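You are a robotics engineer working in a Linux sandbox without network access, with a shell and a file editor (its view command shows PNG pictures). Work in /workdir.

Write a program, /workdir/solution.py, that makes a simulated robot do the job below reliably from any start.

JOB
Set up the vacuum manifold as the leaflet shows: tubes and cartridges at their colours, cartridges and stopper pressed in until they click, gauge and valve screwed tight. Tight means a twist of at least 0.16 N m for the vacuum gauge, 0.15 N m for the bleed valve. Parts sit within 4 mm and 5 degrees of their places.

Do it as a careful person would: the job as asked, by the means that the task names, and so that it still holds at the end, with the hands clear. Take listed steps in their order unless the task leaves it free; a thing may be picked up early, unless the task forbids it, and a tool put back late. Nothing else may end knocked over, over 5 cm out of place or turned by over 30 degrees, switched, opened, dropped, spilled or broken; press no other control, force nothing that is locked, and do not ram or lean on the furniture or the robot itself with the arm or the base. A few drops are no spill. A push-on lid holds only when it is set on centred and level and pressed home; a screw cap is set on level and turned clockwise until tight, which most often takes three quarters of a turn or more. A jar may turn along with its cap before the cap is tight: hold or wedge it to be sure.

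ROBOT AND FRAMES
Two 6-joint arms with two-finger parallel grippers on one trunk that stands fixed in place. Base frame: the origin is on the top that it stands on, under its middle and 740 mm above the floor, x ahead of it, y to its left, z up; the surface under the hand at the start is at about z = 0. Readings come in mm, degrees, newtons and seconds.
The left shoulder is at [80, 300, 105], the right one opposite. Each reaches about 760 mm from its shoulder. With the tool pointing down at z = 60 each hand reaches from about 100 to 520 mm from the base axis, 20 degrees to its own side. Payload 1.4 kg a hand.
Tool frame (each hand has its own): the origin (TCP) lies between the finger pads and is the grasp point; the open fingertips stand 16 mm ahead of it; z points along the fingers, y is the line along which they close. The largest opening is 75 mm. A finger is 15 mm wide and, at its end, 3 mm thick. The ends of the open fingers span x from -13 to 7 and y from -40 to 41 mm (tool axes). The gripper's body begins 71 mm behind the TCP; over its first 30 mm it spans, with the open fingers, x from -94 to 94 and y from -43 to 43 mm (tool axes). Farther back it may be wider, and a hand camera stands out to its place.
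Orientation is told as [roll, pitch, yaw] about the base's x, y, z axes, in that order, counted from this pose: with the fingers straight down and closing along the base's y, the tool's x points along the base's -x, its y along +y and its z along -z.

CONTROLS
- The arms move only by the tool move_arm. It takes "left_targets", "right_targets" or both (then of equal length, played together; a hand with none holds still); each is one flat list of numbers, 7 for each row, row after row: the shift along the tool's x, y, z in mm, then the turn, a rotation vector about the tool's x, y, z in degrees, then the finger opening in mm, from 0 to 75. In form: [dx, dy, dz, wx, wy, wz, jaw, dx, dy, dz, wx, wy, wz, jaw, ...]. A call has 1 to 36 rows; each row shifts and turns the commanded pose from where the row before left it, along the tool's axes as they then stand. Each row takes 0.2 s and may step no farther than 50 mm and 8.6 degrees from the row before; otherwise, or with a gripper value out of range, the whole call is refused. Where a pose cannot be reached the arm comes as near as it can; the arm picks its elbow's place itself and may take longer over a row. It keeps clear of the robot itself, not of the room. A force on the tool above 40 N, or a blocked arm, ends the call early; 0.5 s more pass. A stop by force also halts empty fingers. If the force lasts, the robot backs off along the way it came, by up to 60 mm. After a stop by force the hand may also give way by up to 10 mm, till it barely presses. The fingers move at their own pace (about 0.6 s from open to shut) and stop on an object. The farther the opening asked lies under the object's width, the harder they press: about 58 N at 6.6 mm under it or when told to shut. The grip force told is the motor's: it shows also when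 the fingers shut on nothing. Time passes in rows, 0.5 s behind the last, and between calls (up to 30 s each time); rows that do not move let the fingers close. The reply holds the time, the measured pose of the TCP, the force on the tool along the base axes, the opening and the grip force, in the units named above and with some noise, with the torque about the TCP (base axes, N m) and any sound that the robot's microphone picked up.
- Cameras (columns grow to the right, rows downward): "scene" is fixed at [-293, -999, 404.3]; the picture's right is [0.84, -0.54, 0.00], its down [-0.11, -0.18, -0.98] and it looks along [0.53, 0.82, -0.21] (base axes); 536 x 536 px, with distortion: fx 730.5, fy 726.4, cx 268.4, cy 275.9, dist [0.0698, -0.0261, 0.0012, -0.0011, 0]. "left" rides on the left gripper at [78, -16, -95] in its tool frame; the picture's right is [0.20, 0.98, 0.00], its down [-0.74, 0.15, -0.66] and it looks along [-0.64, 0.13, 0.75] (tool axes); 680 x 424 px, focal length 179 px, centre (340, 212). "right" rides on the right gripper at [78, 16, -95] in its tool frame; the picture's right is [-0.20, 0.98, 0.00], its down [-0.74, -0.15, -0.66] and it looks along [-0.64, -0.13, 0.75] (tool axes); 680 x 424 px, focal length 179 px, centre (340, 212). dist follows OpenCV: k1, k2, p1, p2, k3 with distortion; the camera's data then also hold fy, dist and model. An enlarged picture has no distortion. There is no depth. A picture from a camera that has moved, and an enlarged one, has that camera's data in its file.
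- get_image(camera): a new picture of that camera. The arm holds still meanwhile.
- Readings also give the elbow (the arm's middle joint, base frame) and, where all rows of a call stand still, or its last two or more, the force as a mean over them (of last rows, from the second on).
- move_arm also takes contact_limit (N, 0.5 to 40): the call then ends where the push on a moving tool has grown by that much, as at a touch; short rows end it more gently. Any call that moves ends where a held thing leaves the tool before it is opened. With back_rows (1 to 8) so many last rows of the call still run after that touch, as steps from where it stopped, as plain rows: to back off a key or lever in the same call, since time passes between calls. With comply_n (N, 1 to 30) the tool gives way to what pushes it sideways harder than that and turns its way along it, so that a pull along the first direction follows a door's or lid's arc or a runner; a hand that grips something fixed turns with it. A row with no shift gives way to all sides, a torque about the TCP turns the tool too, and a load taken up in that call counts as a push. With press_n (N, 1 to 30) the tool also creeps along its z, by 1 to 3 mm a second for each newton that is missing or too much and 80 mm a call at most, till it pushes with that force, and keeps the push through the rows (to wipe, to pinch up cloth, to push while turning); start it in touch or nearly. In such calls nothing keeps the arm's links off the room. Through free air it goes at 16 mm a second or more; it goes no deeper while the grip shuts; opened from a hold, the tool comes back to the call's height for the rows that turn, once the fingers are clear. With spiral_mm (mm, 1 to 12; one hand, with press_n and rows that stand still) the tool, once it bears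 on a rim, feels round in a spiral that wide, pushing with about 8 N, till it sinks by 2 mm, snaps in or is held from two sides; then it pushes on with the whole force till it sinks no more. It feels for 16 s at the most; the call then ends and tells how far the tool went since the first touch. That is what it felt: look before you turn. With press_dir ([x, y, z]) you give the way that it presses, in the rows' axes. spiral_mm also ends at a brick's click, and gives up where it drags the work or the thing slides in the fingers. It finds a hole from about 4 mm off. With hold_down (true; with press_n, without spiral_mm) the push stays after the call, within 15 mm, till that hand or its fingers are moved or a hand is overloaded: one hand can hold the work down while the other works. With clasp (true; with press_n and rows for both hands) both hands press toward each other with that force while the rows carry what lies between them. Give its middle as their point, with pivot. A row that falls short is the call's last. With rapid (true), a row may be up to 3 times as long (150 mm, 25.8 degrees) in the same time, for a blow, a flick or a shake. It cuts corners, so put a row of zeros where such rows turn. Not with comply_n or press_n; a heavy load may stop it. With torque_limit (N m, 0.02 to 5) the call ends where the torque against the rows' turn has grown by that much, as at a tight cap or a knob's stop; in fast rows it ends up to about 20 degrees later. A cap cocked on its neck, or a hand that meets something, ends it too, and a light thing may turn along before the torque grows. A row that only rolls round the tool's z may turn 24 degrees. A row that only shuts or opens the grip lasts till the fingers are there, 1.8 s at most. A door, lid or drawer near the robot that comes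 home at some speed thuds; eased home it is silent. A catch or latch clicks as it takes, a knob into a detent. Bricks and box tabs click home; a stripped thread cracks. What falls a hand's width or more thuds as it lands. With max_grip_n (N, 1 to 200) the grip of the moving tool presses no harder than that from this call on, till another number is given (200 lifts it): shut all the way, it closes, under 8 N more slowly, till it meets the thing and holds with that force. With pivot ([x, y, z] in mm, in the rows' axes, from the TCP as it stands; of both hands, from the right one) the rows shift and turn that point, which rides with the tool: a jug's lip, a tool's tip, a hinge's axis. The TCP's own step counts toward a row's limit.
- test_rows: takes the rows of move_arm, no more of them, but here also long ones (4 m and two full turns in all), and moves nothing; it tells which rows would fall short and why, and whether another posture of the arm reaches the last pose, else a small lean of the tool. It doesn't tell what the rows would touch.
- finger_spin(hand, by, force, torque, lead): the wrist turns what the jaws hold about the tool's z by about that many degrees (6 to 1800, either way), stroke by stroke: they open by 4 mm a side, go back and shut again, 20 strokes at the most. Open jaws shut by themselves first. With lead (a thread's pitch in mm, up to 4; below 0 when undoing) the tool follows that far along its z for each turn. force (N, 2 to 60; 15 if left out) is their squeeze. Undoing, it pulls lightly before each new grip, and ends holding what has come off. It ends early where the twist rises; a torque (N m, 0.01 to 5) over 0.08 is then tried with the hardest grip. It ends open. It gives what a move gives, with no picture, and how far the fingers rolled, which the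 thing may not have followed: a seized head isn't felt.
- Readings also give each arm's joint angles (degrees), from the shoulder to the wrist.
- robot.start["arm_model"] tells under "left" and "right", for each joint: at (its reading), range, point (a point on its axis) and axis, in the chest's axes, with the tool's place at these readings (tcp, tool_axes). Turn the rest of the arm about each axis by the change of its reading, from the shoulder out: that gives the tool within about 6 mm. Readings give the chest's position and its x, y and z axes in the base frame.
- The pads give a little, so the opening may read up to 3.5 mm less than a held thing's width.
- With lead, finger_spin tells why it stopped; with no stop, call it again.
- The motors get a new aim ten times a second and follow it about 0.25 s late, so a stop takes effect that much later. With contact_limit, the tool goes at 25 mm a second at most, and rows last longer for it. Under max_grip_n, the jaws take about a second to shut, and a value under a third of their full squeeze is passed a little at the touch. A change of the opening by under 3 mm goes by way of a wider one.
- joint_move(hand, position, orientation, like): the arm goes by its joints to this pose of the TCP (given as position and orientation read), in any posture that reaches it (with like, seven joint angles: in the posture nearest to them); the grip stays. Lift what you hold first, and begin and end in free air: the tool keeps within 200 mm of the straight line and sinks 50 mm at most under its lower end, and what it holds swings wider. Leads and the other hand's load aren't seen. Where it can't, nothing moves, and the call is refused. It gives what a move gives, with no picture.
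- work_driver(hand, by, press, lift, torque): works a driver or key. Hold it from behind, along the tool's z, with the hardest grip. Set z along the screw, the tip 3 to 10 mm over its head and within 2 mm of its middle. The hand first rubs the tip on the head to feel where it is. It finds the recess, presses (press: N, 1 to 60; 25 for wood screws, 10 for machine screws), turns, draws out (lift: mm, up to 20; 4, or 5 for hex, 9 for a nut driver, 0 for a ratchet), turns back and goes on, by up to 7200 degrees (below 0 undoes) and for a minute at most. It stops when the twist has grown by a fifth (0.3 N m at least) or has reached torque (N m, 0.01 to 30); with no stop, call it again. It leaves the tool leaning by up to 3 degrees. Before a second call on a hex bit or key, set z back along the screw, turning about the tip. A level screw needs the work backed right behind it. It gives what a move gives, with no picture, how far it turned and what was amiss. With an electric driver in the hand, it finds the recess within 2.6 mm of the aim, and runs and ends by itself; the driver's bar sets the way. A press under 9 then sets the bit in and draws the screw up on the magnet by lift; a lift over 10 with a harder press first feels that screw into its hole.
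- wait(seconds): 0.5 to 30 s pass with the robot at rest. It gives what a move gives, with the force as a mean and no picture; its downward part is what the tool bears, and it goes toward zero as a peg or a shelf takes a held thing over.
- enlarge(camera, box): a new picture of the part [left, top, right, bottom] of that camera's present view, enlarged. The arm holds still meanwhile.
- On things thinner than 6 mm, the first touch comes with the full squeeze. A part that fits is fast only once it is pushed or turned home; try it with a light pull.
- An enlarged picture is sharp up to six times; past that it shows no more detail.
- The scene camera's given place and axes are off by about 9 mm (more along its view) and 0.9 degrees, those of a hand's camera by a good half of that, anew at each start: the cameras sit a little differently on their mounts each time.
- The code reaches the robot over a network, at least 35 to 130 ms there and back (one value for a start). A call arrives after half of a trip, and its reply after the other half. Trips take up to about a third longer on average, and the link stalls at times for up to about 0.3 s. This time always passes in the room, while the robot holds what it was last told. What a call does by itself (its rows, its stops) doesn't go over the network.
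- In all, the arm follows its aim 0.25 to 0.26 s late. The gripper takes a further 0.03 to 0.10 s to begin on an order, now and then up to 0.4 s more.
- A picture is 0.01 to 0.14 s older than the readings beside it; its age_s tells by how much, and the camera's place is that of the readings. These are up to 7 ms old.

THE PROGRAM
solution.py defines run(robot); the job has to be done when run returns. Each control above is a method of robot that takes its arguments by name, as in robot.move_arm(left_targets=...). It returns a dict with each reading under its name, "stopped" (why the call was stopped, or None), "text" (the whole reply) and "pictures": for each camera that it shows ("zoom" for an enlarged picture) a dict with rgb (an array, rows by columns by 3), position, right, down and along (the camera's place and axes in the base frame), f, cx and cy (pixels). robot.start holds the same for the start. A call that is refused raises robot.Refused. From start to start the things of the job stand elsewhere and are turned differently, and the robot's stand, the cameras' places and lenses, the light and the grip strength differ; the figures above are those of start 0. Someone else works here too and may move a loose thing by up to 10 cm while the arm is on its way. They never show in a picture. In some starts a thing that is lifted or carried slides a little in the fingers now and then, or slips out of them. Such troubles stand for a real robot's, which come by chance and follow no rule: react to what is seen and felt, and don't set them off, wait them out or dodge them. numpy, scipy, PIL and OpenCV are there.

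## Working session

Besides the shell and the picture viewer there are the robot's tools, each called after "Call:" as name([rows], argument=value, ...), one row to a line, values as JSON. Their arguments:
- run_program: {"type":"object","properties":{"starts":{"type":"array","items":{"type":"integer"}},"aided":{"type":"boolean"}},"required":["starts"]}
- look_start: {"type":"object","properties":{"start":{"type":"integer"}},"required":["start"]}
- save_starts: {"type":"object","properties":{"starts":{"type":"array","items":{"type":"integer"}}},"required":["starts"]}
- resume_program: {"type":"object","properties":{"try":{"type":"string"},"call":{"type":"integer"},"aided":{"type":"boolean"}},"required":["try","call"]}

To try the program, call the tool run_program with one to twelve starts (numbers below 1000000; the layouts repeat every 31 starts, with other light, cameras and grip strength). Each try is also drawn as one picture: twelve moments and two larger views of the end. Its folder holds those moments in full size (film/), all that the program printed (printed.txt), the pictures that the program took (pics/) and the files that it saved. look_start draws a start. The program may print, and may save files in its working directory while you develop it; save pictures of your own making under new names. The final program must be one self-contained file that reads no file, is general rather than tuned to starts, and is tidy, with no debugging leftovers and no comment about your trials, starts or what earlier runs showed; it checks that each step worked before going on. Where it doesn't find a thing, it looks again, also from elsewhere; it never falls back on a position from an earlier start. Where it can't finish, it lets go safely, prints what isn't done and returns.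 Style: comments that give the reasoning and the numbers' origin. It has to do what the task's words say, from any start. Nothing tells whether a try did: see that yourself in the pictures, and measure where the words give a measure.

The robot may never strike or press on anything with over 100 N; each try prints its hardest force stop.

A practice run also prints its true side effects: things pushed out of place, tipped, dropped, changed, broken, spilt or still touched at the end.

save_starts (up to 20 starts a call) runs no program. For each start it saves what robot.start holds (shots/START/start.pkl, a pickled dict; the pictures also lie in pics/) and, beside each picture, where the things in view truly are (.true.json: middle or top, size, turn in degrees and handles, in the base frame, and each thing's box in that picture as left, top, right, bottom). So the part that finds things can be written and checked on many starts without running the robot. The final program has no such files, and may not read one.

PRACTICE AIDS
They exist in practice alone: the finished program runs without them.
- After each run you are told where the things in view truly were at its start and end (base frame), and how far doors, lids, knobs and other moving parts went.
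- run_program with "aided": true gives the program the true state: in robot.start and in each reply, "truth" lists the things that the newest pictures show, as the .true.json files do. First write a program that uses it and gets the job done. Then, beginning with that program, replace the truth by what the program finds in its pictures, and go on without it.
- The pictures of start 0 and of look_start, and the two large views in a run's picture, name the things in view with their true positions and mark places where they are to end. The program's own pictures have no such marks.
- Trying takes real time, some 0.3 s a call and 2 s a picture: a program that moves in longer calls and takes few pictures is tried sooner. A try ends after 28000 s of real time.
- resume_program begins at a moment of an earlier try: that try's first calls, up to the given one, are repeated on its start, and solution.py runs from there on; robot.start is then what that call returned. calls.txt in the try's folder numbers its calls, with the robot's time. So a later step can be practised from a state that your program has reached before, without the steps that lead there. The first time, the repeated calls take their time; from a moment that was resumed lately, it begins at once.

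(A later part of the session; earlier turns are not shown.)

```bash
cd /workdir; cat src/f_arm.py
```

```text
# ---------------------------------------------------------------------------------------------
# An arm: its readings, its pictures and its moves

PARK = vec(-10, -30, 95, 70, 90, 0)  # drawn in and high, over the robot's own foot
ASIDES = PARK + np.outer((-35, -50, -20, -65, 0, 25), (1, 0, 0, 0, 0, 0))  # the same, swung outward; the best first
BERTH = 30.0  # the robot itself keeps a hand about so far from the other arm's elbow
JOINT_REACH = vec(6, 6, 6, 4.5, 3.5, 2.5)  # about how many mm the hand moves for a degree of each joint
STIFFNESS = vec(80, 80, 80, 10, 10, 10)  # of the joints, N m per radian
ROOMY = 20.0  # clearance on the way: the arm trails its command and cuts corners by about 10 mm
OVERHEAD = 112.0  # a loose thing may be where it was not seen; the tallest, a tube in its stand, has 104 mm


class Trouble(Exception):
    """A step did not go as it should."""


class Lost(Trouble):
    """A thing is not where it should be."""

    def __init__(self, thing, why, dropped=False):
        super().__init__(f"the {thing.name} {why}")
        self.thing, self.dropped = thing, dropped


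class Arm:
    def __init__(self, robot, name, room, calibration):
        self.robot, self.name, self.room, self.calibration = robot, name, room, calibration
        self.side, self.other = (1 if name == "left" else -1), None
        self.crowded = False  # whether the other arm has been in its way
        self.clicked = False  # whether a click has been heard since this was last cleared
        self.take(robot.start)
        self.command, self.bias, self.jaw = self.read, EYE, min(75.0, self.width)
        self.certainty = np.zeros((6, 6))  # how well the commanded pose is known; a stop leaves it unknown
        self.aside = PARK  # where it waits while the other arm works
        self.held = self.choice = None  # the thing in the hand, and the grip that was chosen for it
        self.grip, self.grips = None, []  # its pose in the tool frame, and the single measures of that
        self.closed = 0.0  # the opening at which the fingers met it
        self.mount = self.eye = nominal_camera(self.side)  # the camera's pose in the tool frame: as told, as measured
        self.random = np.random.default_rng(0)
        # The gripper's grey body fills the bottom of each picture and tells the camera's colour cast.
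        grey = robot.start["pictures"][name]["rgb"][340:415, 305:375].reshape(-1, 3).mean(0) + 1
        self.gains = grey.mean() / grey

    def take(self, reply):
        angles = Rotation.from_euler("xyz", reply[self.name + "_orientation"], degrees=True)
        self.read = frame(angles.as_matrix(), reply[self.name + "_position"]) @ TOOL_DOWN
        self.q = np.delete(reply[self.name + "_joint angles"], 2)
        self.width, self.squeeze = reply[self.name + "_width"], reply[self.name + "_grasp_force"]
        self.clicked |= any("snap" in line or "click" in line for line in reply["text"].splitlines() if "heard" in line)
        self.force, self.torque = (np.array(reply[self.name + k]) for k in ("_contact_force", "_ft_torque"))

    @property
    def tip(self):
        """From the tool frame that the readings go by to that of the real fingers."""
        return self.mount @ exp6(self.calibration.terms[self.side][MOUNT]) @ inv(self.eye)

    @property
    def tool(self):
        """Where the fingers truly are."""
        return correction(self.side, self.calibration.terms[self.side], self.q) @ self.read @ self.tip

    @property
    def posture(self):
        """The joint angles that truly go with that pose."""
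        q = inverse(self.side, self.tool)
        return self.q if np.isnan(q).any() else q

    def as_read(self, poses):
        """What the readings will be when the fingers are at these poses."""
        read = wanted = poses @ inv(self.tip)
        for _ in range(2):
            q = inverse(self.side, read)
            q = np.where(np.isnan(q), vec(0, 70, 16, 40, 90, 0), q)
            read = inv(correction(self.side, self.calibration.terms[self.side], q)) @ wanted
        return read

    # Pictures

    def develop(self, picture):
        shot = Shot(picture, self.gains)
        shot.side, shot.q = self.side, self.q
        shot.read[:3, 3] = put(self.read, self.mount[:3, 3])  # the place that comes with it is a little off
        shot.screens = [hull(put(inv(self.eye), piece)) for piece in hand_pieces(self.width)]
        shot.cam = self.calibration.camera(self.side, shot.q, shot.read)
        self.log(shot, picture)  #dbg
        return shot

    def robot_mask(self, shot):
        """Where the robot itself shows in a picture."""
        bulk = TRUNK + arm_bulk(self.side, self.q, 0)[:3] + arm_bulk(-self.side, self.other.q, 0)[:7]
        pieces = [put(self.tool, piece) for piece in hand_pieces(self.width + 4)]
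        pieces.append(put(self.tool, corners((-96, -50, -110), (14, 50, -50))))
        return silhouette(shot, pieces + [put(place, corners(-half, half)) for place, half, _ in bulk],
                          int(shot.f / 25))

    def picture(self, box=None):
        if box is None:
            return self.develop(self.robot.get_image(camera=self.name)["pictures"][self.name])
        return self.develop(self.robot.enlarge(camera=self.name, box=[int(v) for v in box])["pictures"]["zoom"])

    def pixels(self, points):
        """Where points fall in the plain picture, and which are in front of the camera."""
        local = put(inv(self.tool @ self.eye), points)
        return (340, 212) + 179.3 * local[:, :2] / np.maximum(local[:, 2:], 1), local[:, 2] > 20

    def zoom(self, points, slack=8.0):
        """The largest picture, up to 4 px a mm, that holds the points with some mm of slack around them."""
        points = np.asarray(points, float)
        least = max(1 / 6, 179.3 / 4 / max(60, np.median(put(inv(self.tool @ self.eye), points)[:, 2])))
        uv, ahead = self.pixels((points[:, None] + slack * np.vstack([np.eye(3), -np.eye(3)])).reshape(-1, 3))
        uv = np.clip(uv[ahead] if ahead.any() else uv, 0, (680, 424))
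        full = vec(680, 424)
        size = np.floor(full * np.clip((np.ptp(uv, axis=0) / full).max(), least, 1))
        corner = np.clip(np.rint((uv.min(0) + uv.max(0) - size) / 2), 0, full - size)
        return self.picture([*corner, *(corner + size)])

    def find_fingers(self):
        """Measures where the camera sits relative to the open fingers. Returns whether it worked."""
        shot, model = self.picture((204, 127, 476, 297)), finger_model(self.side)
        shot.cam, shot.screens = EYE, []
        tries = sorted((shifted(model, shot, slide(0, 0, z), 55) for z in range(-18, 19, 3)), key=lambda t: -t[0])
        fit = max((refine(model, [shot], pose, EYE, sigmas(6, 6, 7, 0.2, 0.2, 0.3)) for _, pose in tries[:3]),
                  key=lambda f: f.good)
        say(self.name, "fingers", round(fit.good, 2), fit.pose[:3, 3].round(1))  #dbg
        if fit.good > 0.75:
            self.eye = nominal_camera(self.side) @ inv(fit.pose)
        return fit.good > 0.75

    # Clearance and paths

    def clearance(self, poses, opening, load=None, ignore=(), q=None, alone=False):
        """Least clearance of the arm at each tool pose, with load: points that it carries.

        Alone, it reckons with the other arm standing aside.
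        """
        q = np.nan_to_num(inverse(self.side, poses)) if q is None else q
        frames = links(self.side, q)
        points, radii = hand_balls(self.side, opening)
        if load is not None:
            points, radii = np.vstack([points, load]), np.r_[radii, np.zeros(len(load))]
        hand = put(poses, points)
        own = bulk_distance((hand @ frames[1][:, :3, :3] + inv(frames[1])[:, None, :3, 3]).reshape(-1, 3),
                            np.tile(radii, len(q)), [(slide(0, 0, 140), vec(34, 34, 140), 34.0)])
        arm = np.stack([put(frames[k], centre) for k, centre, _ in ARM_BALLS], 1)
        radii = np.r_[radii, [r for _, _, r in ARM_BALLS]]
        other = self.other.aside if alone else self.other.posture
        extra = TRUNK + FEET + arm_bulk(-self.side, other, self.other.width, BERTH)
        gaps = self.room.distance(np.concatenate([hand, arm], 1).reshape(-1, 3), np.tile(radii, len(q)),
                                  (self.held, *ignore), extra).reshape(len(q), -1)
        gaps[:, -len(ARM_BALLS)] += 2 * ROOMY  # the upper arm starts at its own column
        return np.minimum(gaps.min(1), own.reshape(len(q), -1).min(1) + 5)

    def lowest(self, poses, opening, load=None):
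        """Height of the lowest point of the hand and its load."""
        points, radii = hand_balls(self.side, opening)
        low = (put(poses, points)[..., 2] - radii).min(-1)
        return low if load is None else np.minimum(low, put(poses, load)[..., 2].min(-1))

    @property
    def load(self):
        return None if self.held is None else put(self.grip, shell(self.held.model))

    def route(self, goal):
        """Joint angles of a clear way to the goal, by a search among raised and random postures."""
        start, load = self.posture, self.load

        def length(a, b):
            return norm((a - b) * JOINT_REACH, axis=-1)

        def room_at(q):
            poses = forward(self.side, q)
            gaps = np.minimum(self.clearance(poses, self.width, load, q=q), ROOMY + 3 * margin(q))
            if self.held is not None and self.held.kind in ("rack", "lid"):  # carried about level
                gaps[(poses @ self.grip)[:, 2, 2] < 0.85] = -1
            return np.c_[gaps, self.lowest(poses, self.width, load)]

        ends = room_at(np.array([start, goal]))
        ends -= np.c_[(1.5, 1.5), 1.5 + 0.12 * ends[:, 1]]

        def free(q, roomy):
            """Near the ends of the way there may be as little room as at the ends themselves."""
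            growth = vec(0.12, 0.25) * (roomy / ROOMY) ** 1.5
            near = [np.maximum(end + length(q, at)[:, None] * growth, np.minimum(end + length(q, at)[:, None] / 3, 3.5))
                    for end, at in zip(ends, (start, goal))]
            return (room_at(q) >= np.minimum(np.minimum(*near), (roomy, OVERHEAD * roomy / ROOMY))).all(1)

        def clear(a, b, roomy):
            return free(np.linspace(a, b, 3 + int(length(a, b) / 14)), roomy).all()

        if clear(start, goal, ROOMY):
            return np.array([start, goal])
        for roomy, count in ((ROOMY, 60), (ROOMY, 200), (0.65 * ROOMY, 300), (0.4 * ROOMY, 400)):
            nodes = self.postures(start, goal, count)
            nodes = np.vstack([start, goal, nodes[free(nodes, roomy)]])
            cost = length(nodes[:, None], nodes) + 40
            heap, reached, checks = [(0.0, 0.0, 0, 0)], {}, 0
            while heap and 1 not in reached and checks < 5 * count:
                _, spent, node, parent = heapq.heappop(heap)
                checks += node not in reached
                if node not in reached and (node == 0 or clear(nodes[parent], nodes[node], roomy)):
                    reached[node] = parent
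                    for k in {1, *np.argsort(cost[node])[:25]} - set(reached):
                        heapq.heappush(heap, (spent + cost[node, k] + 1.6 * cost[k, 1] * (k != 1),
                                              spent + cost[node, k], k, node))
            if 1 in reached:
                path = [1]
                while path[-1]:
                    path.append(reached[path[-1]])
                return nodes[path[::-1]]
        raise Trouble(f"the {self.name} arm has no clear way")

    def postures(self, start, goal, count):
        """Postures on the way between two, with the hand raised, drawn in and tilted by random amounts."""
        r = self.random.uniform(size=(6, 3 * count))
        share = np.clip(r[0] * 2 - 0.5, 0, 1)[:, None]
        poses = forward(self.side, start + share * (goal - start))
        out = unit((poses[:, :3, 3] - arm_base(self.side)) * (1, 1, 0))
        poses[:, :3, 3] += r[1, :, None] * (260 * r[2, :, None] * Z - 170 * (r[3, :, None] - 0.25) * out)
        tilt = np.cross(out, Z) * np.radians(55 * r[1] * (r[4] - 0.3))[:, None]
        poses[:, :3, :3] = Rotation.from_rotvec(tilt).as_matrix() @ poses[:, :3, :3]
        q = inverse(self.side, poses)
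        # Some more lie around the parking posture, and some close around the ends.
        noise, parked, close = self.random.normal(size=q.shape), r[5] < 0.15, r[5] > 0.75
        q[parked] = (PARK + noise * (35, 15, 15, 15, 25, 40))[parked]
        q[close] = (np.where(share < 0.5, start, goal) + noise * (15 + 70 * r[1, :, None]) / JOINT_REACH)[close]
        return q[margin(q) > 4][:count]

    # Moves

    def send(self, commands, **options):
        """Plays commanded poses as rows. Returns the reply of the last call."""
        q = inverse(self.side, np.array(commands))
        inside = np.clip(q, JOINT_LOW, JOINT_HIGH)  # the joints' errors can take a command past a limit
        commands = np.where((abs(inside - q) > 0).any(1)[:, None, None], forward(self.side, inside), commands)
        commands = np.concatenate([[self.command], commands])
        gaps, twists = distance(commands[:-1], commands[1:])
        commands = np.concatenate([between(a, b, 1 + int(max(gap / 48, twist / 8.3)))  # a row's limits
                                   for a, b, gap, twist in zip(commands, commands[1:], gaps, twists)])
        steps = log6(inv(np.concatenate([[self.command], commands[:-1]])) @ commands)
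        rows = np.c_[steps[:, :3], np.degrees(steps[:, 3:]), np.full(len(steps), self.jaw)]
        for first in range(0, len(rows), 36):
            reply = self.robot.move_arm(**{self.name + "_targets": rows[first:first + 36].ravel().tolist()}, **options)
            self.take(reply)
            self.other.take(reply)
            self.command = commands[:first + 36][-1]
            self.note(reply, options)  #dbg
            if "out of reach" in reply["text"]:
                reply = {**reply, "stopped": reply["stopped"] or "out of reach"}
                self.crowded = "other arm" in reply["text"]
            if reply["stopped"]:
                self.command, self.bias, self.certainty = self.read, EYE, np.zeros((6, 6))
                break
        thing = self.held
        if thing is not None:
            thing.pose = self.tool @ self.grip
            if "left the tool" in (reply["stopped"] or "") or self.width < self.closed / 2 or self.squeeze < 4:
                self.held = None
                raise Lost(thing, "slipped out of the fingers", dropped=True)
        return reply

    def follow(self, poses, speed, still=0, **options):
        """Runs along closely spaced true poses at up to speed mm a row, easing in and out."""
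        commands = np.concatenate([[self.command], self.as_read(poses) @ self.bias])
        gap, twist = distance(commands[:-1], commands[1:])
        course = np.r_[0, np.cumsum(np.maximum(gap / speed, twist / np.minimum(7.0, speed / 3)) + 1e-9)]
        marks = [0.0]
        while marks[-1] < course[-1]:
            ease = 0.35 + 0.6 * min(marks[-1], course[-1] - marks[-1]) if np.max(speed) > 10 else 1
            marks.append(marks[-1] + min(1, ease))
        at = np.interp(vec(*marks[1:]) * course[-1] / marks[-1], course, np.arange(len(course)))
        i = np.minimum(at.astype(int), len(commands) - 2)
        rows = commands[i] @ exp6(log6(inv(commands[i]) @ commands[i + 1]) * (at - i)[:, None])
        return self.send(list(rows) + [rows[-1]] * still, **options)

    def line(self, goal, speed=12.0, **options):
        """Straight to a true pose. It is mostly the way back, on which what made up for the lag would add to it."""
        start, self.bias = self.tool, EYE
        return self.follow(between(start, goal, 1 + int(distance(start, goal)[0] / 25)), speed, **options)

    def travel(self, goal):
        """To a true pose or to joint angles, around everything."""
        q = goal if goal.ndim == 1 else inverse(self.side, goal)
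        if margin(q) < 0:
            raise Trouble(f"the {self.name} arm cannot reach there")
        for _ in range(3):
            path = self.route(q)
            self.bias = EYE
            dense = np.vstack([np.linspace(a, b, 2 + int(abs(a - b).max() / 2))[1:] for a, b in zip(path, path[1:])])
            poses = forward(self.side, dense)
            # The faster it goes, the more it cuts corners.
            gaps = ndimage.minimum_filter1d(self.clearance(poses, self.width, self.load, q=dense), 5)
            reply = self.follow(poses, np.clip(2 * gaps, 8, 40), still=2)
            if reply["stopped"] and (reply["stopped"] != "out of reach" or self.crowded):
                break
            if not reply["stopped"]:
                self.locate_command()
                if distance(self.tool, poses[-1])[0] < 22:
                    if self.held is not None and self.held.kind in LANDMARKS:  # the arm sags under these
                        self.make_up(poses[-1], 0.6)
                    return
        raise Trouble(f"the {self.name} arm was stopped on its way: {reply['stopped']}")

    def choose_aside(self):
        """Chooses where to wait: clear of the walls and, if it has been in the other's way, farthest from that hand."""
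        worth = np.minimum(self.clearance(forward(self.side, ASIDES), 75), ROOMY + 10)
        if self.other.crowded:
            worth += norm(links(self.side, ASIDES)[2][:, :3, 3] - self.other.tool[:3, 3], axis=1) / 10
        self.aside, self.other.crowded = ASIDES[worth.argmax()], False

    def stand_aside(self):
        if abs(self.posture - self.aside).max() > 5:
            self.travel(self.aside)

    def locate_command(self):
        """The rows are relative to a pose that is never told; each rest in free air shows it to 4 mm and 0.7 degrees."""
        if self.held is None or self.held.kind not in LANDMARKS or not self.certainty.any():
            lag = sigmas(4, 4, 4, 0.7, 0.7, 0.7)
            rows, gaps = adjoint(inv(self.command)) / lag[:, None], log6(inv(self.command) @ self.read) / lag
            say("   command off", gaps[:3] * 4) if norm(gaps[:3]) > 2.5 else None  #dbg
            self.certainty = 0.9 * self.certainty + rows.T @ rows
            self.command = exp6(np.linalg.solve(self.certainty, rows.T @ gaps)) @ self.command

    def make_up(self, pose, share=0.8):
        """Lets the next moves make up for a share of the tool's lag behind that pose."""
        self.bias = exp6(share * log6(inv(self.tool) @ pose)) @ self.bias

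    def step(self, pose):
        """A short move to a true pose. Returns by how much the held thing's tip, or the tool, misses its place."""
        aim = self.as_read(pose) @ self.bias
        gap, twist = distance(self.command, aim)
        reply = self.send(between(self.command, aim, 1 + int(max(gap / 6, twist / 3))))
        if reply["stopped"]:
            raise Trouble(f"the {self.name} arm was stopped: {reply['stopped']}")
        tip = np.zeros(3) if self.held is None else self.grip[:3, 3]
        say("      step", put(self.tool, tip) - put(pose, tip))  #dbg
        return put(self.tool, tip) - put(pose, tip)

    def creep(self, poses):
        """Steps through true poses in free air. Returns the last miss.

        Friction makes the tool lag by up to a centimetre, but steadily while it goes one way: each step
        makes up for the lag that the steps before have shown.
        """
        for k, pose in enumerate(poses):
            miss = self.step(pose)
            if norm(miss) > (16, 11, 7)[min(k, 2)]:
                raise Trouble(f"something holds the {self.name} hand back")
            self.make_up(pose)
        return miss

    def jaws(self, opening, **options):
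        self.jaw = float(np.clip(opening, 0, 75))
        return self.send([self.command] * 2, **options)

    def retreat(self):
        """Draws the empty hand out of close quarters: along the fingers or upward, whichever has more room."""
        tool = self.tool
        ways = np.array([between(tool, slide(0, 0, up) @ tool @ slide(0, 0, -back), 5)
                         for up, back in ((0, 40), (20, 20), (40, 0), (0, 20))])
        gaps = self.clearance(ways.reshape(-1, 4, 4), self.width).reshape(4, 5)
        worth = np.where(margin(inverse(self.side, ways)).min(1) > 0, np.minimum(gaps, 12).sum(1) + (9, 0, 0, 0), -999)
        if self.clearance(tool[None], self.width)[0] < ROOMY and worth.max() > -999:
            self.line(ways[worth.argmax(), -1])

    def spin(self, pose):
        """By how much the hand is turned about the axis of a thing that it holds at that pose."""
        return heading((inv(pose) @ self.tool @ self.grip)[:3, 0])

    def swing(self, pose, angle, height, still=0, **options):
        """Brings the fingers to the opening last set, then turns the hand about that axis to the angle."""
        now = self.spin(pose)
        spins = np.r_[np.linspace(now, angle, 2 + int(abs(angle - now) / 7))[1:], [angle] * still]
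        rows = self.as_read(slide(0, 0, height) @ pose @ turn(Z, spins) @ inv(self.grip)) @ self.bias
        return self.send([self.command, *rows], **options)

    def braced(self, poses, force):
        """Commands with which the soft joints hold the tool at true poses while the held thing pushes down."""
        reads = self.as_read(poses) @ self.bias
        q, tip = inverse(self.side, reads), put(reads, self.grip[:3, 3])
        torques = np.stack([(np.cross(tip - f[..., :3, 3], -force * Z / 1000) * (f[..., :3, :3] @ axis)).sum(-1)
                            for f, axis in zip(links(self.side, q), joint_axes(self.side))], -1)
        return forward(self.side, q + np.degrees(torques / STIFFNESS))

    def push(self, pose, force):
        """Pushes the held thing down with about that force. Returns by how much its tip misses its place."""
        aim = self.braced(pose, force)
        gap, twist = distance(self.command, aim)
        self.send(between(self.command, aim, 1 + int(max(gap / 3, twist / 1.5))))
        say("      push", force, (self.tool @ self.grip - pose @ self.grip)[:3, 3], self.force, self.clicked)  #dbg
        return (self.tool @ self.grip - pose @ self.grip)[:3, 3]
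```

```bash
cd /workdir; cat src/j_job.py
```

```text
# ---------------------------------------------------------------------------------------------
# The job

STEPS = (("rack",), ("tube",), ("lid",), ("gauge", "valve"), ("stopcock", "stopper"), ("cartridge",))
PATIENCE = 14  # how often one thing may be taken up
# Squeeze (N) for the thin-walled parts; all else takes the full one.
SQUEEZE = {"tube": 35, "cartridge": 40}
# The pads slip at a twist of about squeeze times radius: with these, at 0.45 N m, so no thread is overloaded.
SCREW_SQUEEZE = {"valve": 37, "gauge": 24}
TIGHT = 0.27  # N m: the 0.16 that the job asks for, and 0.11 for the joints' friction in the reading
# Where a tip is tried, from where its hole shows: toward the camera, which is the less certain way, and across.
AIMS = [(0, 0), (0, 0), (1, 0), (-1, 0), (0, 0.8), (0, -0.8), (2, 0), (-2, 0)]
CLICKING = ("stopper", "cartridge")
# Heights (mm) and forces (N) with which they are pressed in. A cartridge rubs from the start and clicks at about 5 N.
PRESSES = [(4, 2), (1, 3), (-1, 4.5), (-1, 6.5), (-1, 9), (-1, 12), (-1, 15)]


class Job:
    def __init__(self, robot):
        self.room, self.calibration = Room(), Calibration()
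        self.arms = [Arm(robot, name, self.room, self.calibration) for name in ("left", "right")]
        self.arms[0].other, self.arms[1].other = self.arms[1], self.arms[0]
        self.finder = Finder(self.arms, self.room, self.calibration)
        self.goes, self.presses = collections.Counter(), collections.Counter()

    def prepare(self):
        """Draws the arms in, measures the cameras on their mounts and finds everything."""
        for arm in self.arms:
            arm.jaw = 75.0
            arm.travel(PARK)
            for change in (0, 25, -25):
                if change:
                    arm.travel(PARK + (0, 0, 0, -12, change, change))
                if arm.find_fingers():
                    break
        self.finder.find_all()
        for arm in self.arms:
            arm.choose_aside()

    # Where things belong

    def goals(self, thing):
        if thing.kind in ("rack", "lid"):  # the tank stands across the robot's view, its -y to the front
            tank, z = self.room.one("tank"), IN_TANK[thing.kind]
            return [Place(tank.pose @ slide(0, 0, z), tank, max(TANK_TOP - z, LID_LIP), final=True)]
        # Where the fingers cannot go down into the tank, a tube slides the last bit through the rack.
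        return [Place(slide(0, 0, up) @ pose, seat, depth - up, ANY_SPIN, up / 6, True)
                for seat, pose, depth in self.finder.sockets(thing.kind, thing.colour) if self.room.vacant(pose, thing)
                for up in ((1.5, 8, 16, 26) if thing.kind == "tube" else (0,))]

    def socket(self, thing):
        """The goal in which a part already stands, if any."""
        if thing.seat is not None and thing.seat.kind in ("rack", "lid"):
            return next((p for p in self.goals(thing) if norm(thing.pose[:3, 3] - p.pose[:3, 3]) < 8), None)
        return None

    def stopovers(self, thing):
        holes = [] if thing.kind in LANDMARKS else self.finder.holes(thing.kind)
        return stopovers(thing, self.room, holes, self.arms[0].random)

    def plan(self, thing):
        """The next carry of a thing: (arm, grip, tool pose, place). A lying cartridge always takes two."""
        socket, best = self.socket(thing), None
        for tries, enough in ((0, 12), (1, 22), (4, 0)):
            option = plan(self.arms, thing, [socket] if socket else self.goals(thing), lambda: self.stopovers(thing), tries)
            best = option if best is None or option[0] < best[0] else best
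            if best[0] < enough + 7 * (thing.kind == "cartridge") or thing.seat is not None or thing.kind in LANDMARKS:
                break
        if best[1] is None:
            thing.tried.append((0, GRIPS[thing.kind][0]))  # other things first: they may be in the way
            raise Trouble(f"no grip takes the {thing.name}")
        return best[1:]

    def askew(self, stopcock):
        """By how much a standing stopcock has to be turned for its lever to face the labels."""
        return wrap(heading(stopcock.seat.pose[:3, 0]) - heading(stopcock.pose[:3, 0]))

    # Taking and leaving

    def pick(self, arm, thing, grip, tool):
        """Takes hold of a thing."""
        arm.other.stand_aside()
        thing.tried.append((arm.side, grip))
        arm.jaw = grip.opening
        arm.travel(tool @ slide(-STANDOFF * grip.way))
        before, fresh, thing.fresh = thing.middle, thing.fresh, False
        if not self.finder.check(arm, thing) and not fresh:
            raise Lost(thing, "does not show at its place")
        if norm(thing.middle - before) > 9:
            raise Trouble(f"the {thing.name} has moved")
        tools = resting(thing, thing.pose).poses() @ grip.tool
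        tool = tools[distance(tools, tool)[1].argmin()]
        flipped = thing.kind == "stopcock" and (tool @ grip.pose)[:3, 1] @ thing.pose[:3, 1] < 0
        pose = tool @ grip.pose @ turn(Z, 180 * flipped)
        tool = slide(0, 0, max(0, 1.0 - arm.lowest(tool, grip.opening))) @ tool
        arm.creep([tool @ slide(-back * grip.way) for back in (30, 20, 12, 6)])
        miss = arm.step(tool)
        if miss[2] > 2 and arm.lowest(tool, grip.opening) < 6:  # the table is a little higher than it seemed
            tool, pose = slide(0, 0, miss[2] + 0.5) @ np.array([tool, pose])
            miss = arm.step(tool)
        for _ in range(2):
            if norm(miss) > 2.5:
                arm.make_up(tool)
                miss = arm.step(tool)
        if norm(miss) > 3.5:
            raise Trouble(f"something holds the {arm.name} hand back")
        # The pads centre the thing and turn it into line; along them it stays as the hand has met it.
        offset = log6(slide(-grip.point) @ inv(arm.tool) @ tool @ slide(grip.point)) * (1, 0, 1, 0, 1, 0)
        arm.jaws(0, max_grip_n=SQUEEZE.get(thing.kind, 200 if grip.width else 30))
        say("   closed", arm.width, "of", grip.width, "grip", arm.squeeze)  #dbg
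        if not (grip.width - 4.5 < arm.width < grip.width + 2 if grip.width else arm.width > 2.5):
            arm.jaws(grip.opening)
            raise Lost(thing, "was missed by the fingers")
        arm.held, arm.choice, arm.closed = thing, grip, min(arm.width, grip.width + 5)
        arm.grip = slide(grip.point) @ exp6(offset) @ slide(-grip.point) @ inv(tool) @ pose
        arm.grips, thing.pose = [arm.grip], arm.tool @ arm.grip

    def lift(self, arm):
        thing = arm.held
        depth, thing.seat, thing.depth, thing.landmark = thing.depth, None, 0.0, None
        arm.line(slide(0, 0, depth + LIFT) @ arm.tool, 10.0)
        self.finder.check_grip(arm)

    def bring(self, arm, place):
        """Takes the held thing to above a place. Returns the pose that it is to have there."""
        thing = arm.held
        costs = rate(arm, thing, place, [arm.choice.at(arm.grip)])[0]
        if not np.isfinite(costs.min()):
            costs = rate(arm, thing, place, [arm.choice])[0]
        if thing.kind == "stopcock" and place.final:  # spares some turning afterwards
            costs += 1.5 * (place.spins != 0) + abs(wrap(place.spins)) / 60
        pose, seat = place.poses()[costs.argmin()], place.seat
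        arm.travel(slide(0, 0, place.depth + LIFT) @ pose @ inv(arm.grip))
        self.finder.check_grip(arm)
        if seat is not None and seat.kind != "tank":
            relative = inv(seat.pose) @ pose
            self.finder.check_large(arm, seat, 6)
            pose = seat.pose @ relative
        return pose

    def leave(self, arm, thing, place, pose):
        """Lets go, draws the fingers back and makes sure that the thing stands or lies as it should."""
        arm.held = None
        arm.jaws(arm.choice.opening)
        arm.line(arm.tool @ slide(-STANDOFF * arm.choice.way))
        thing.seat, thing.depth, thing.tried = place.seat, place.depth, []
        if thing.kind in LANDMARKS:
            thing.pose = levelled(thing.pose, pose[2, 3])
        elif thing.kind == "tube" and place.final:
            thing.pose = self.goals(thing)[0].pose @ slide(0, 0, -1.5)
        elif place.seat is not None:
            thing.pose = pose
        # What stays at its depth without a click through two full pressings had clicked before.
        thing.done = place.final and thing.kind != "stopcock" and (
            thing.kind not in CLICKING or arm.clicked or self.presses[thing.name] > 1)
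        if place.seat is not None and place.seat.kind == "tank":
            return self.check_seating(arm, thing, pose)
        if not self.finder.check(arm, thing):
            raise Lost(thing, "does not show where it was left")
        say("   left", thing.name, thing.pose[:3, 3] - pose[:3, 3])  #dbg

    def check_seating(self, arm, thing, pose):
        """The rack or the lid is in if no corner is more than 3.5 mm too high: on the rim it would be 6 or more."""
        fit = self.finder.check_large(arm, thing)
        if not fit:
            raise Lost(thing, "does not show where it was left")
        offsets = put(inv(pose) @ fit.pose, corners((-100, -45, 0), (100, 45, 0)))
        say("   seating", offsets.mean(0), offsets[::2, 2])  #dbg
        thing.done = abs(offsets[:, 2]).max() < 3.5 and norm(offsets.mean(0)[:2]) < 6
        if thing.done:  # what follows needs both arms to be exact here
            self.finder.acquaint([thing], 560)
        elif offsets[:, 2].min() < -3.5:
            thing.seat, thing.depth = None, 0.0
            raise Lost(self.room.one("tank"), "is not around the " + thing.name)

    # Putting in

    def lay(self, arm, pose):
        """Sets the held thing down on the table."""
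        arm.creep([slide(0, 0, height) @ pose @ inv(arm.grip) for height in (10, 6)])
        for height in (3, 0.3):
            if arm.step(slide(0, 0, height) @ pose @ inv(arm.grip))[2] > 2:
                break

    def sink(self, arm, pose, top, bottom):
        """Lowers the held thing from one height above its pose to another. Returns whether nothing stopped it."""
        heights = [top - 4, top - 9] + list(np.arange(top - 16, bottom, -16))
        for height in [h for h in heights if h > bottom + 1] + [bottom]:
            lag = arm.step(slide(0, 0, height) @ pose @ inv(arm.grip))[2]
            if lag > 4.5: DEV["contact"](self, arm, pose)  #dbg
            if lag > 4.5 and not self.wiggle(arm, pose, height + lag):
                DEV["contact"](self, arm, pose)  #dbg
                return False
        return True

    def wiggle(self, arm, pose, height):
        """Circles and twists a thing that has caught on a rim, bearing lightly on it. Returns whether it went in."""
        phase = np.linspace(0, 4 * np.pi, 21)
        radius = (4 if arm.held.kind == "tube" else 2.5) * np.sin(phase / 4)
        twist = np.sin(1.5 * phase) * (1 if arm.held.kind in LANDMARKS else 7)
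        poses = slide(np.c_[radius * np.cos(phase), radius * np.sin(phase), 0 * phase + height - 1]) @ pose @ turn(Z, twist)
        arm.send(arm.braced(poses @ inv(arm.grip), 2.5))
        say("   wiggled", arm.held.pose[:3, 3] - pose[:3, 3] - height * Z)  #dbg
        return arm.held.pose[2, 3] - pose[2, 3] < height - 2.2

    def press_home(self, arm, pose):
        """Pushes ever harder, and no further than to the click. Returns whether the tip is in its socket.

        Once it is, it must not be drawn out again: a cartridge would take the stopcock along.
        """
        thing, above = arm.held, 0.0
        for height, force in PRESSES[thing.kind == "stopper":]:
            if arm.clicked:
                break
            above = height + arm.push(slide(0, 0, height) @ pose @ inv(arm.grip), force)[2]
            if not arm.clicked and (above < -5 or above > 5 and force >= 9):  # beside the socket, or on its rim
                return False
        self.presses[thing.name] += above < 1.5
        arm.step(slide(0, 0, max(above, 0) * (not arm.clicked)) @ pose @ inv(arm.grip))
        return True

    def insert(self, arm, place, pose):
        """Puts the held part into a hole. Returns its pose there.

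        A picture tells well where the tip is across the sight line, and poorly where along it. So the tip
        comes down along that line: then it meets the hole whatever its distance from the camera.
        """
        thing, kind = arm.held, arm.held.kind
        mouth = place.seat.pose[2, 3] + RACK_TOP - pose[2, 3] if place.seat.kind == "rack" else place.depth
        sight = (arm.tool @ arm.eye)[:3, 3] - thing.pose[:3, 3]
        toward = unit(sight * (1, 1, 0))
        slope = toward * min(norm(sight[:2]) / max(sight[2], 1), 0.6) * (kind != "tube") + Z
        catch = 2.8 if kind == "tube" else 1.4  # from so far off, a tip slides in by its own round end or chamfer
        clicks = place.final and kind in CLICKING
        bottom = 3 if clicks else 1.5 if place.final and kind in THREADS else 0  # a thread begins 3 mm up
        arm.clicked = False

        def tool_at(height, aim):
            return slide(mouth * Z + height * slope) @ aim @ inv(arm.grip)

        seen = pose
        for k, (along, across) in enumerate(AIMS):
            if k or mouth < place.depth:
                arm.line(slide(0, 0, mouth + 17) @ seen @ inv(arm.grip), 10.0)
            arm.creep([tool_at(height, seen) for height in (12, 7.5)])
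            seen = self.finder.take_aim(arm, place.seat, pose)
            aim = slide(catch * (along * toward + across * np.cross(Z, toward))) @ seen
            miss = arm.creep([tool_at(height, aim) for height in (4.5, 2)])
            if norm(miss[:2]) > 0.8 * catch:
                arm.creep([tool_at(1.3, aim)])
            arm.step(tool_at(-1, aim))
            if (kind == "cartridge" and clicks or self.sink(arm, aim, mouth, bottom)) and (
                    not clicks or self.press_home(arm, aim)):
                return seen
            say("   BLOCKED")  #dbg
        arm.line(slide(0, 0, place.depth + LIFT) @ pose @ inv(arm.grip), 10.0)
        raise Trouble(f"the {thing.name} does not go into its hole")

    def ease_in(self, arm, place, pose):
        """Brings the rack or the lid into the tank's mouth, which leaves it only a millimetre or two.

        Its near corner dips in first, well inside; then it is drawn against both walls and levelled.
        """
        signs = np.sign(put(inv(pose), arm_base(arm.side))[:2])
        corner = np.r_[signs * (100, 41), 0]

        def tool_at(inward, depth, lean):
            tilt = turn(X, -signs[1] * 5 * lean, corner) @ turn(Y, signs[0] * 2 * lean, corner)
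            return pose @ slide(*(-signs * inward), place.depth - depth) @ tilt @ inv(arm.grip)

        for inward in (5, 8, 3):
            arm.creep([tool_at(inward, depth, 1) for depth in (-10, -6, -2)])
            for args in ((inward, 3.5, 1), (-5, 3.5, 1), (-5, 4, 0.5), (-4, 4.5, 0)):
                arm.step(tool_at(*args))
            if arm.held.kind == "lid":
                if arm.step(tool_at(0, place.depth + 2, 0))[2] < 4:
                    return
            elif arm.step(tool_at(-2, 11, 0))[2] < 4.5 and self.sink(arm, pose, place.depth - 11, 0):
                return
            say("   BLOCKED")  #dbg
            arm.line(tool_at(0, -LIFT, 0), 10.0)
            self.finder.check_grip(arm)
        raise Lost(place.seat, f"does not take the {arm.held.name}")

    # Turning

    def screw(self, arm, pose):
        """Turns the held gauge or valve clockwise, stroke by stroke, until it is tight.

        Within the arms' reach the fingers can hardly ever point straight down at the lid, so the wrist's
        own roll is of no use: the whole hand swings round the thread.
        """
        thing, bias = arm.held, arm.bias
        _, last, first = arcs(arm, thing, pose, [arm.choice.at(arm.grip)])[0]
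        first, last, turned, start = max(first, 0), min(last, 0), 0, 0
        say("   arc", first, last)  #dbg
        if first - last < 25:
            raise Trouble(f"there is no room to turn the {thing.name}")
        while turned < 2200:  # twice the thread's three turns
            arm.held, arm.jaw, arm.bias = thing, 0.0, bias
            # The fingers take hold 2 mm up, and so bear on the thread with some 3 N; more if it does not take.
            height = 0 if turned < 1300 else -3
            stopped = arm.swing(pose, last, height, torque_limit=0.24, max_grip_n=SCREW_SQUEEZE[thing.kind])["stopped"]
            turned, start = turned + max(start - arm.spin(pose), 30), first
            say("   stroke", round(turned), "Tz", arm.torque[2], "F", arm.force, thing.pose[:3, 3] - pose[:3, 3], arm.width, arm.squeeze)  #dbg
            tight = False
            if stopped and arm.spin(pose) > last + 8:  # a stop takes the load off: the twist is built up again
                arm.swing(pose, max(last, arm.spin(pose) - 15), height, still=3)
                tight = arm.torque[2] > TIGHT
                say("   confirm Tz", arm.torque[2])  #dbg
            arm.held, arm.jaw = None, min(75.0, arm.choice.opening + 5)
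            arm.swing(pose, 0 if tight else first, 2)
            if tight:
                return
            if turned < 250:  # not yet held by its thread, it must not be pushed askew
                arm.creep([slide(0, 0, 2) @ pose @ turn(Z, first) @ inv(arm.grip)] * 2)
        thing.pose, thing.seat, thing.depth = pose, self.room.one("lid"), 10.0
        raise Lost(thing, "does not get tight")

    def face_front(self, thing, place):
        """Turns a stopcock in its port, as far toward the front as one stroke goes."""
        wanted = self.askew(thing)
        options = [(cost + abs(wanted - np.clip(wanted, least, most)) / 12 + 2 * ((arm.side, grip) in thing.tried),
                    arm, grip, least, most) for arm in self.arms
                   for grip, (cost, least, most) in zip(TWIST_GRIPS, arcs(arm, thing, thing.pose, TWIST_GRIPS))]
        cost, arm, grip, least, most = min(options, key=lambda option: option[0])
        say("twist", round(wanted), arm.name, grip.slant, grip.width, least, most, round(cost, 1))  #dbg
        if not np.isfinite(cost):
            raise Trouble("no grip turns the stopcock")
        self.pick(arm, thing, grip, thing.pose @ inv(grip.pose))
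        pose = levelled(thing.pose, thing.pose[2, 3])
        angle = np.clip(self.askew(thing), least - 3, most + 3)
        arm.swing(pose, angle, 0)
        if abs(angle - arm.spin(pose)) > 0.8:
            arm.swing(pose, 2 * angle - arm.spin(pose), 0)
        self.leave(arm, thing, place, pose @ turn(Z, arm.spin(pose)))

    # The whole

    def deliver(self, arm, place):
        """Takes the held thing to a place and leaves it there."""
        thing, pose = arm.held, self.bring(arm, place)
        if place.seat is None:
            self.lay(arm, pose)
        elif place.seat.kind == "tank":
            self.ease_in(arm, place, pose)
        else:
            pose = self.insert(arm, place, pose)
        if place.final and thing.kind in THREADS:
            self.screw(arm, pose)
        self.leave(arm, thing, place, pose)

    def advance(self, thing):
        """Takes a thing one step nearer to being done."""
        socket = self.socket(thing)
        if socket and thing.kind in ("tube", "stopcock"):
            thing.done = thing.kind == "tube" or abs(self.askew(thing)) < 2.5
            say("   askew", round(self.askew(thing), 1))  #dbg
            return thing.done or self.face_front(thing, socket)
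        arm, grip, tool, place = self.plan(thing)
        self.pick(arm, thing, grip, tool)
        if socket and place.final:  # it only has to be made fast
            pose = socket.pose @ turn(Z, arm.spin(socket.pose))
            if thing.kind in THREADS:
                self.screw(arm, pose)
            else:
                arm.clicked = False
                if not self.press_home(arm, pose):
                    arm.line(arm.tool)
            return self.leave(arm, thing, place, pose)
        self.lift(arm)
        self.deliver(arm, place)

    def put_down(self, arm):
        """Leaves the held thing at the handiest free place."""
        thing, grip = arm.held, arm.choice.at(arm.grip)
        if thing.seat is not None:  # it has not been lifted
            return self.leave(arm, thing, Place(thing.pose, thing.seat, thing.depth), thing.pose)
        if arm.clearance(arm.tool[None], arm.width, arm.load)[0] < 8:
            arm.line(slide(0, 0, 25) @ arm.tool, 10.0)
        places = sorted(self.stopovers(thing), key=lambda place: rate(arm, thing, place, [grip], False).min())
        for place in places[:40]:
            if np.isfinite(rate(arm, thing, place, [grip]).min()):
                tried = thing.tried
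                self.deliver(arm, place)
                thing.tried = tried
                return
        self.let_down(arm, [place for place in places if place.seat is None])

    def let_down(self, arm, places, count=1500):
        """The last resort: holds the thing in any attitude, as low over the bare table as can be, and lets go."""
        thing, r = arm.held, arm.random.uniform(-1, 1, (3, count))
        middle = put(arm.grip, put(inv(thing.pose), thing.middle))
        tools = turn(Z, 180 * r[0]) @ turn(X, 30 * r[1]) @ turn(Y, 75 * r[2]) @ TOOL_DOWN
        spots = np.array([place.pose[:3, 3] for place in places] or [thing.middle])
        tools[:, :3, 3] = arm.random.choice(spots, count) - tools[:, :3, :3] @ middle
        tools[:, 2, 3] += 4 - arm.lowest(tools, arm.choice.opening, arm.load)
        tools = tools[margin(inverse(arm.side, stages(tools, 0)[:3])).min(0) > 3]
        tools = tools[np.argsort(put(tools, middle)[:, 2])][:100]
        for tool in tools[arm.clearance(tools, arm.choice.opening, arm.load) > 6][:1] if len(tools) else ():
            arm.travel(slide(0, 0, LIFT) @ tool)
            arm.line(tool)
            return self.leave(arm, thing, Place(thing.pose), thing.pose)
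        raise Trouble(f"there is no place to put the {thing.name} down")

    def recover(self, trouble):
        """Frees the hands and finds again what was lost."""
        for _ in range(4):
            say("TROUBLE", trouble)  #dbg
            print(DEV["calls"], trouble)  #dbg
            try:
                for arm in self.arms:
                    if arm.crowded:
                        arm.other.choose_aside()
                        arm.other.stand_aside()
                    if arm.held is not None:
                        self.put_down(arm)
                    else:
                        arm.retreat()
                if isinstance(trouble, Lost):
                    self.finder.refind(trouble.thing, trouble.dropped)
                return
            except Trouble as further:
                trouble = further if isinstance(further, Lost) or not isinstance(trouble, Lost) else trouble
        raise trouble

    def complete(self, kinds):
        """Does one step of the leaflet: first what is begun, then what stands upright, last what gave trouble."""
        while True:
            things = [t for t in self.room.things if t.kind in kinds and not t.done]
            if not things:
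                break
            thing = min(things, key=lambda t: (not self.socket(t), len(t.tried), t.seat is None))
            self.goes[thing.name] += 1 / (5 if thing.kind == "stopcock" else 1)
            if self.goes[thing.name] > PATIENCE:
                raise Trouble(f"the {thing.name} does not get into its place")
            DEV["cap"](self)  #dbg
            try:
                self.advance(thing)
            except Trouble as trouble:
                if DEV["skip"](self, thing, trouble): continue  #dbg
                self.recover(trouble)
            DEV["mark"](self, thing)  #dbg
        if any(kind in kinds for kind, _ in self.finder.missing()):
            raise Trouble("a part was not found")

    def review(self):
        """Looks at each part on the lid once more. What is not as it should be counts as not done."""
        lid = self.room.one("lid")
        arm = self.finder.nearest_arm(lid.middle)
        self.finder.look_at(arm, put(lid.pose, corners((-100, -30, LID_TOP), (100, 30, 110))), 260, along=unit(X - Z))
        for thing in [t for t in self.room.things if t.seat is lid]:
            if not self.finder.check(arm, thing):
                self.recover(Lost(thing, "does not show at its place"))
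            say("REVIEW", thing.name, put(inv(lid.pose), thing.pose[:3, 3]), angle_between(thing.pose[:3, 2], Z).round(1), round(self.askew(thing), 1) if thing.kind == "stopcock" and thing.seat else "")  #dbg

    def undone(self):
        """Names of all that is not done."""
        return ([t.name for t in self.room.things if not t.done and any(t.kind in kinds for kinds in STEPS)]
                + [" ".join(filter(None, key[::-1])) + " (not found)" for key in self.finder.missing()]
                + [kind + " (not found)" for kind in LANDMARKS if self.room.one(kind) is None])

    def assemble(self):
        if not all(map(self.room.one, ("tank", "rack", "lid"))):
            raise Trouble("the manifold was not found")
        for _ in range(3):
            for kinds in STEPS:
                self.complete(kinds)
            self.review()
            if all(t.done for kinds in STEPS for t in self.room.things if t.kind in kinds):
                return

    def withdraw(self):
        """Leaves both hands empty and away from the work."""
        for arm in self.arms:
            try:
                if arm.held is not None:
                    self.put_down(arm)
                arm.retreat()
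                arm.travel(arm.aside)
            except Trouble as trouble:
                print("while withdrawing:", trouble)


def run(robot):
    job = Job(robot)
    try:
        job.prepare()
        job.assemble()
    except (Trouble, robot.Refused) as trouble:
        print("stopped:", trouble)
    job.withdraw()
    print("not done: " + ", ".join(job.undone()) if job.undone() else "the manifold is set up")
```

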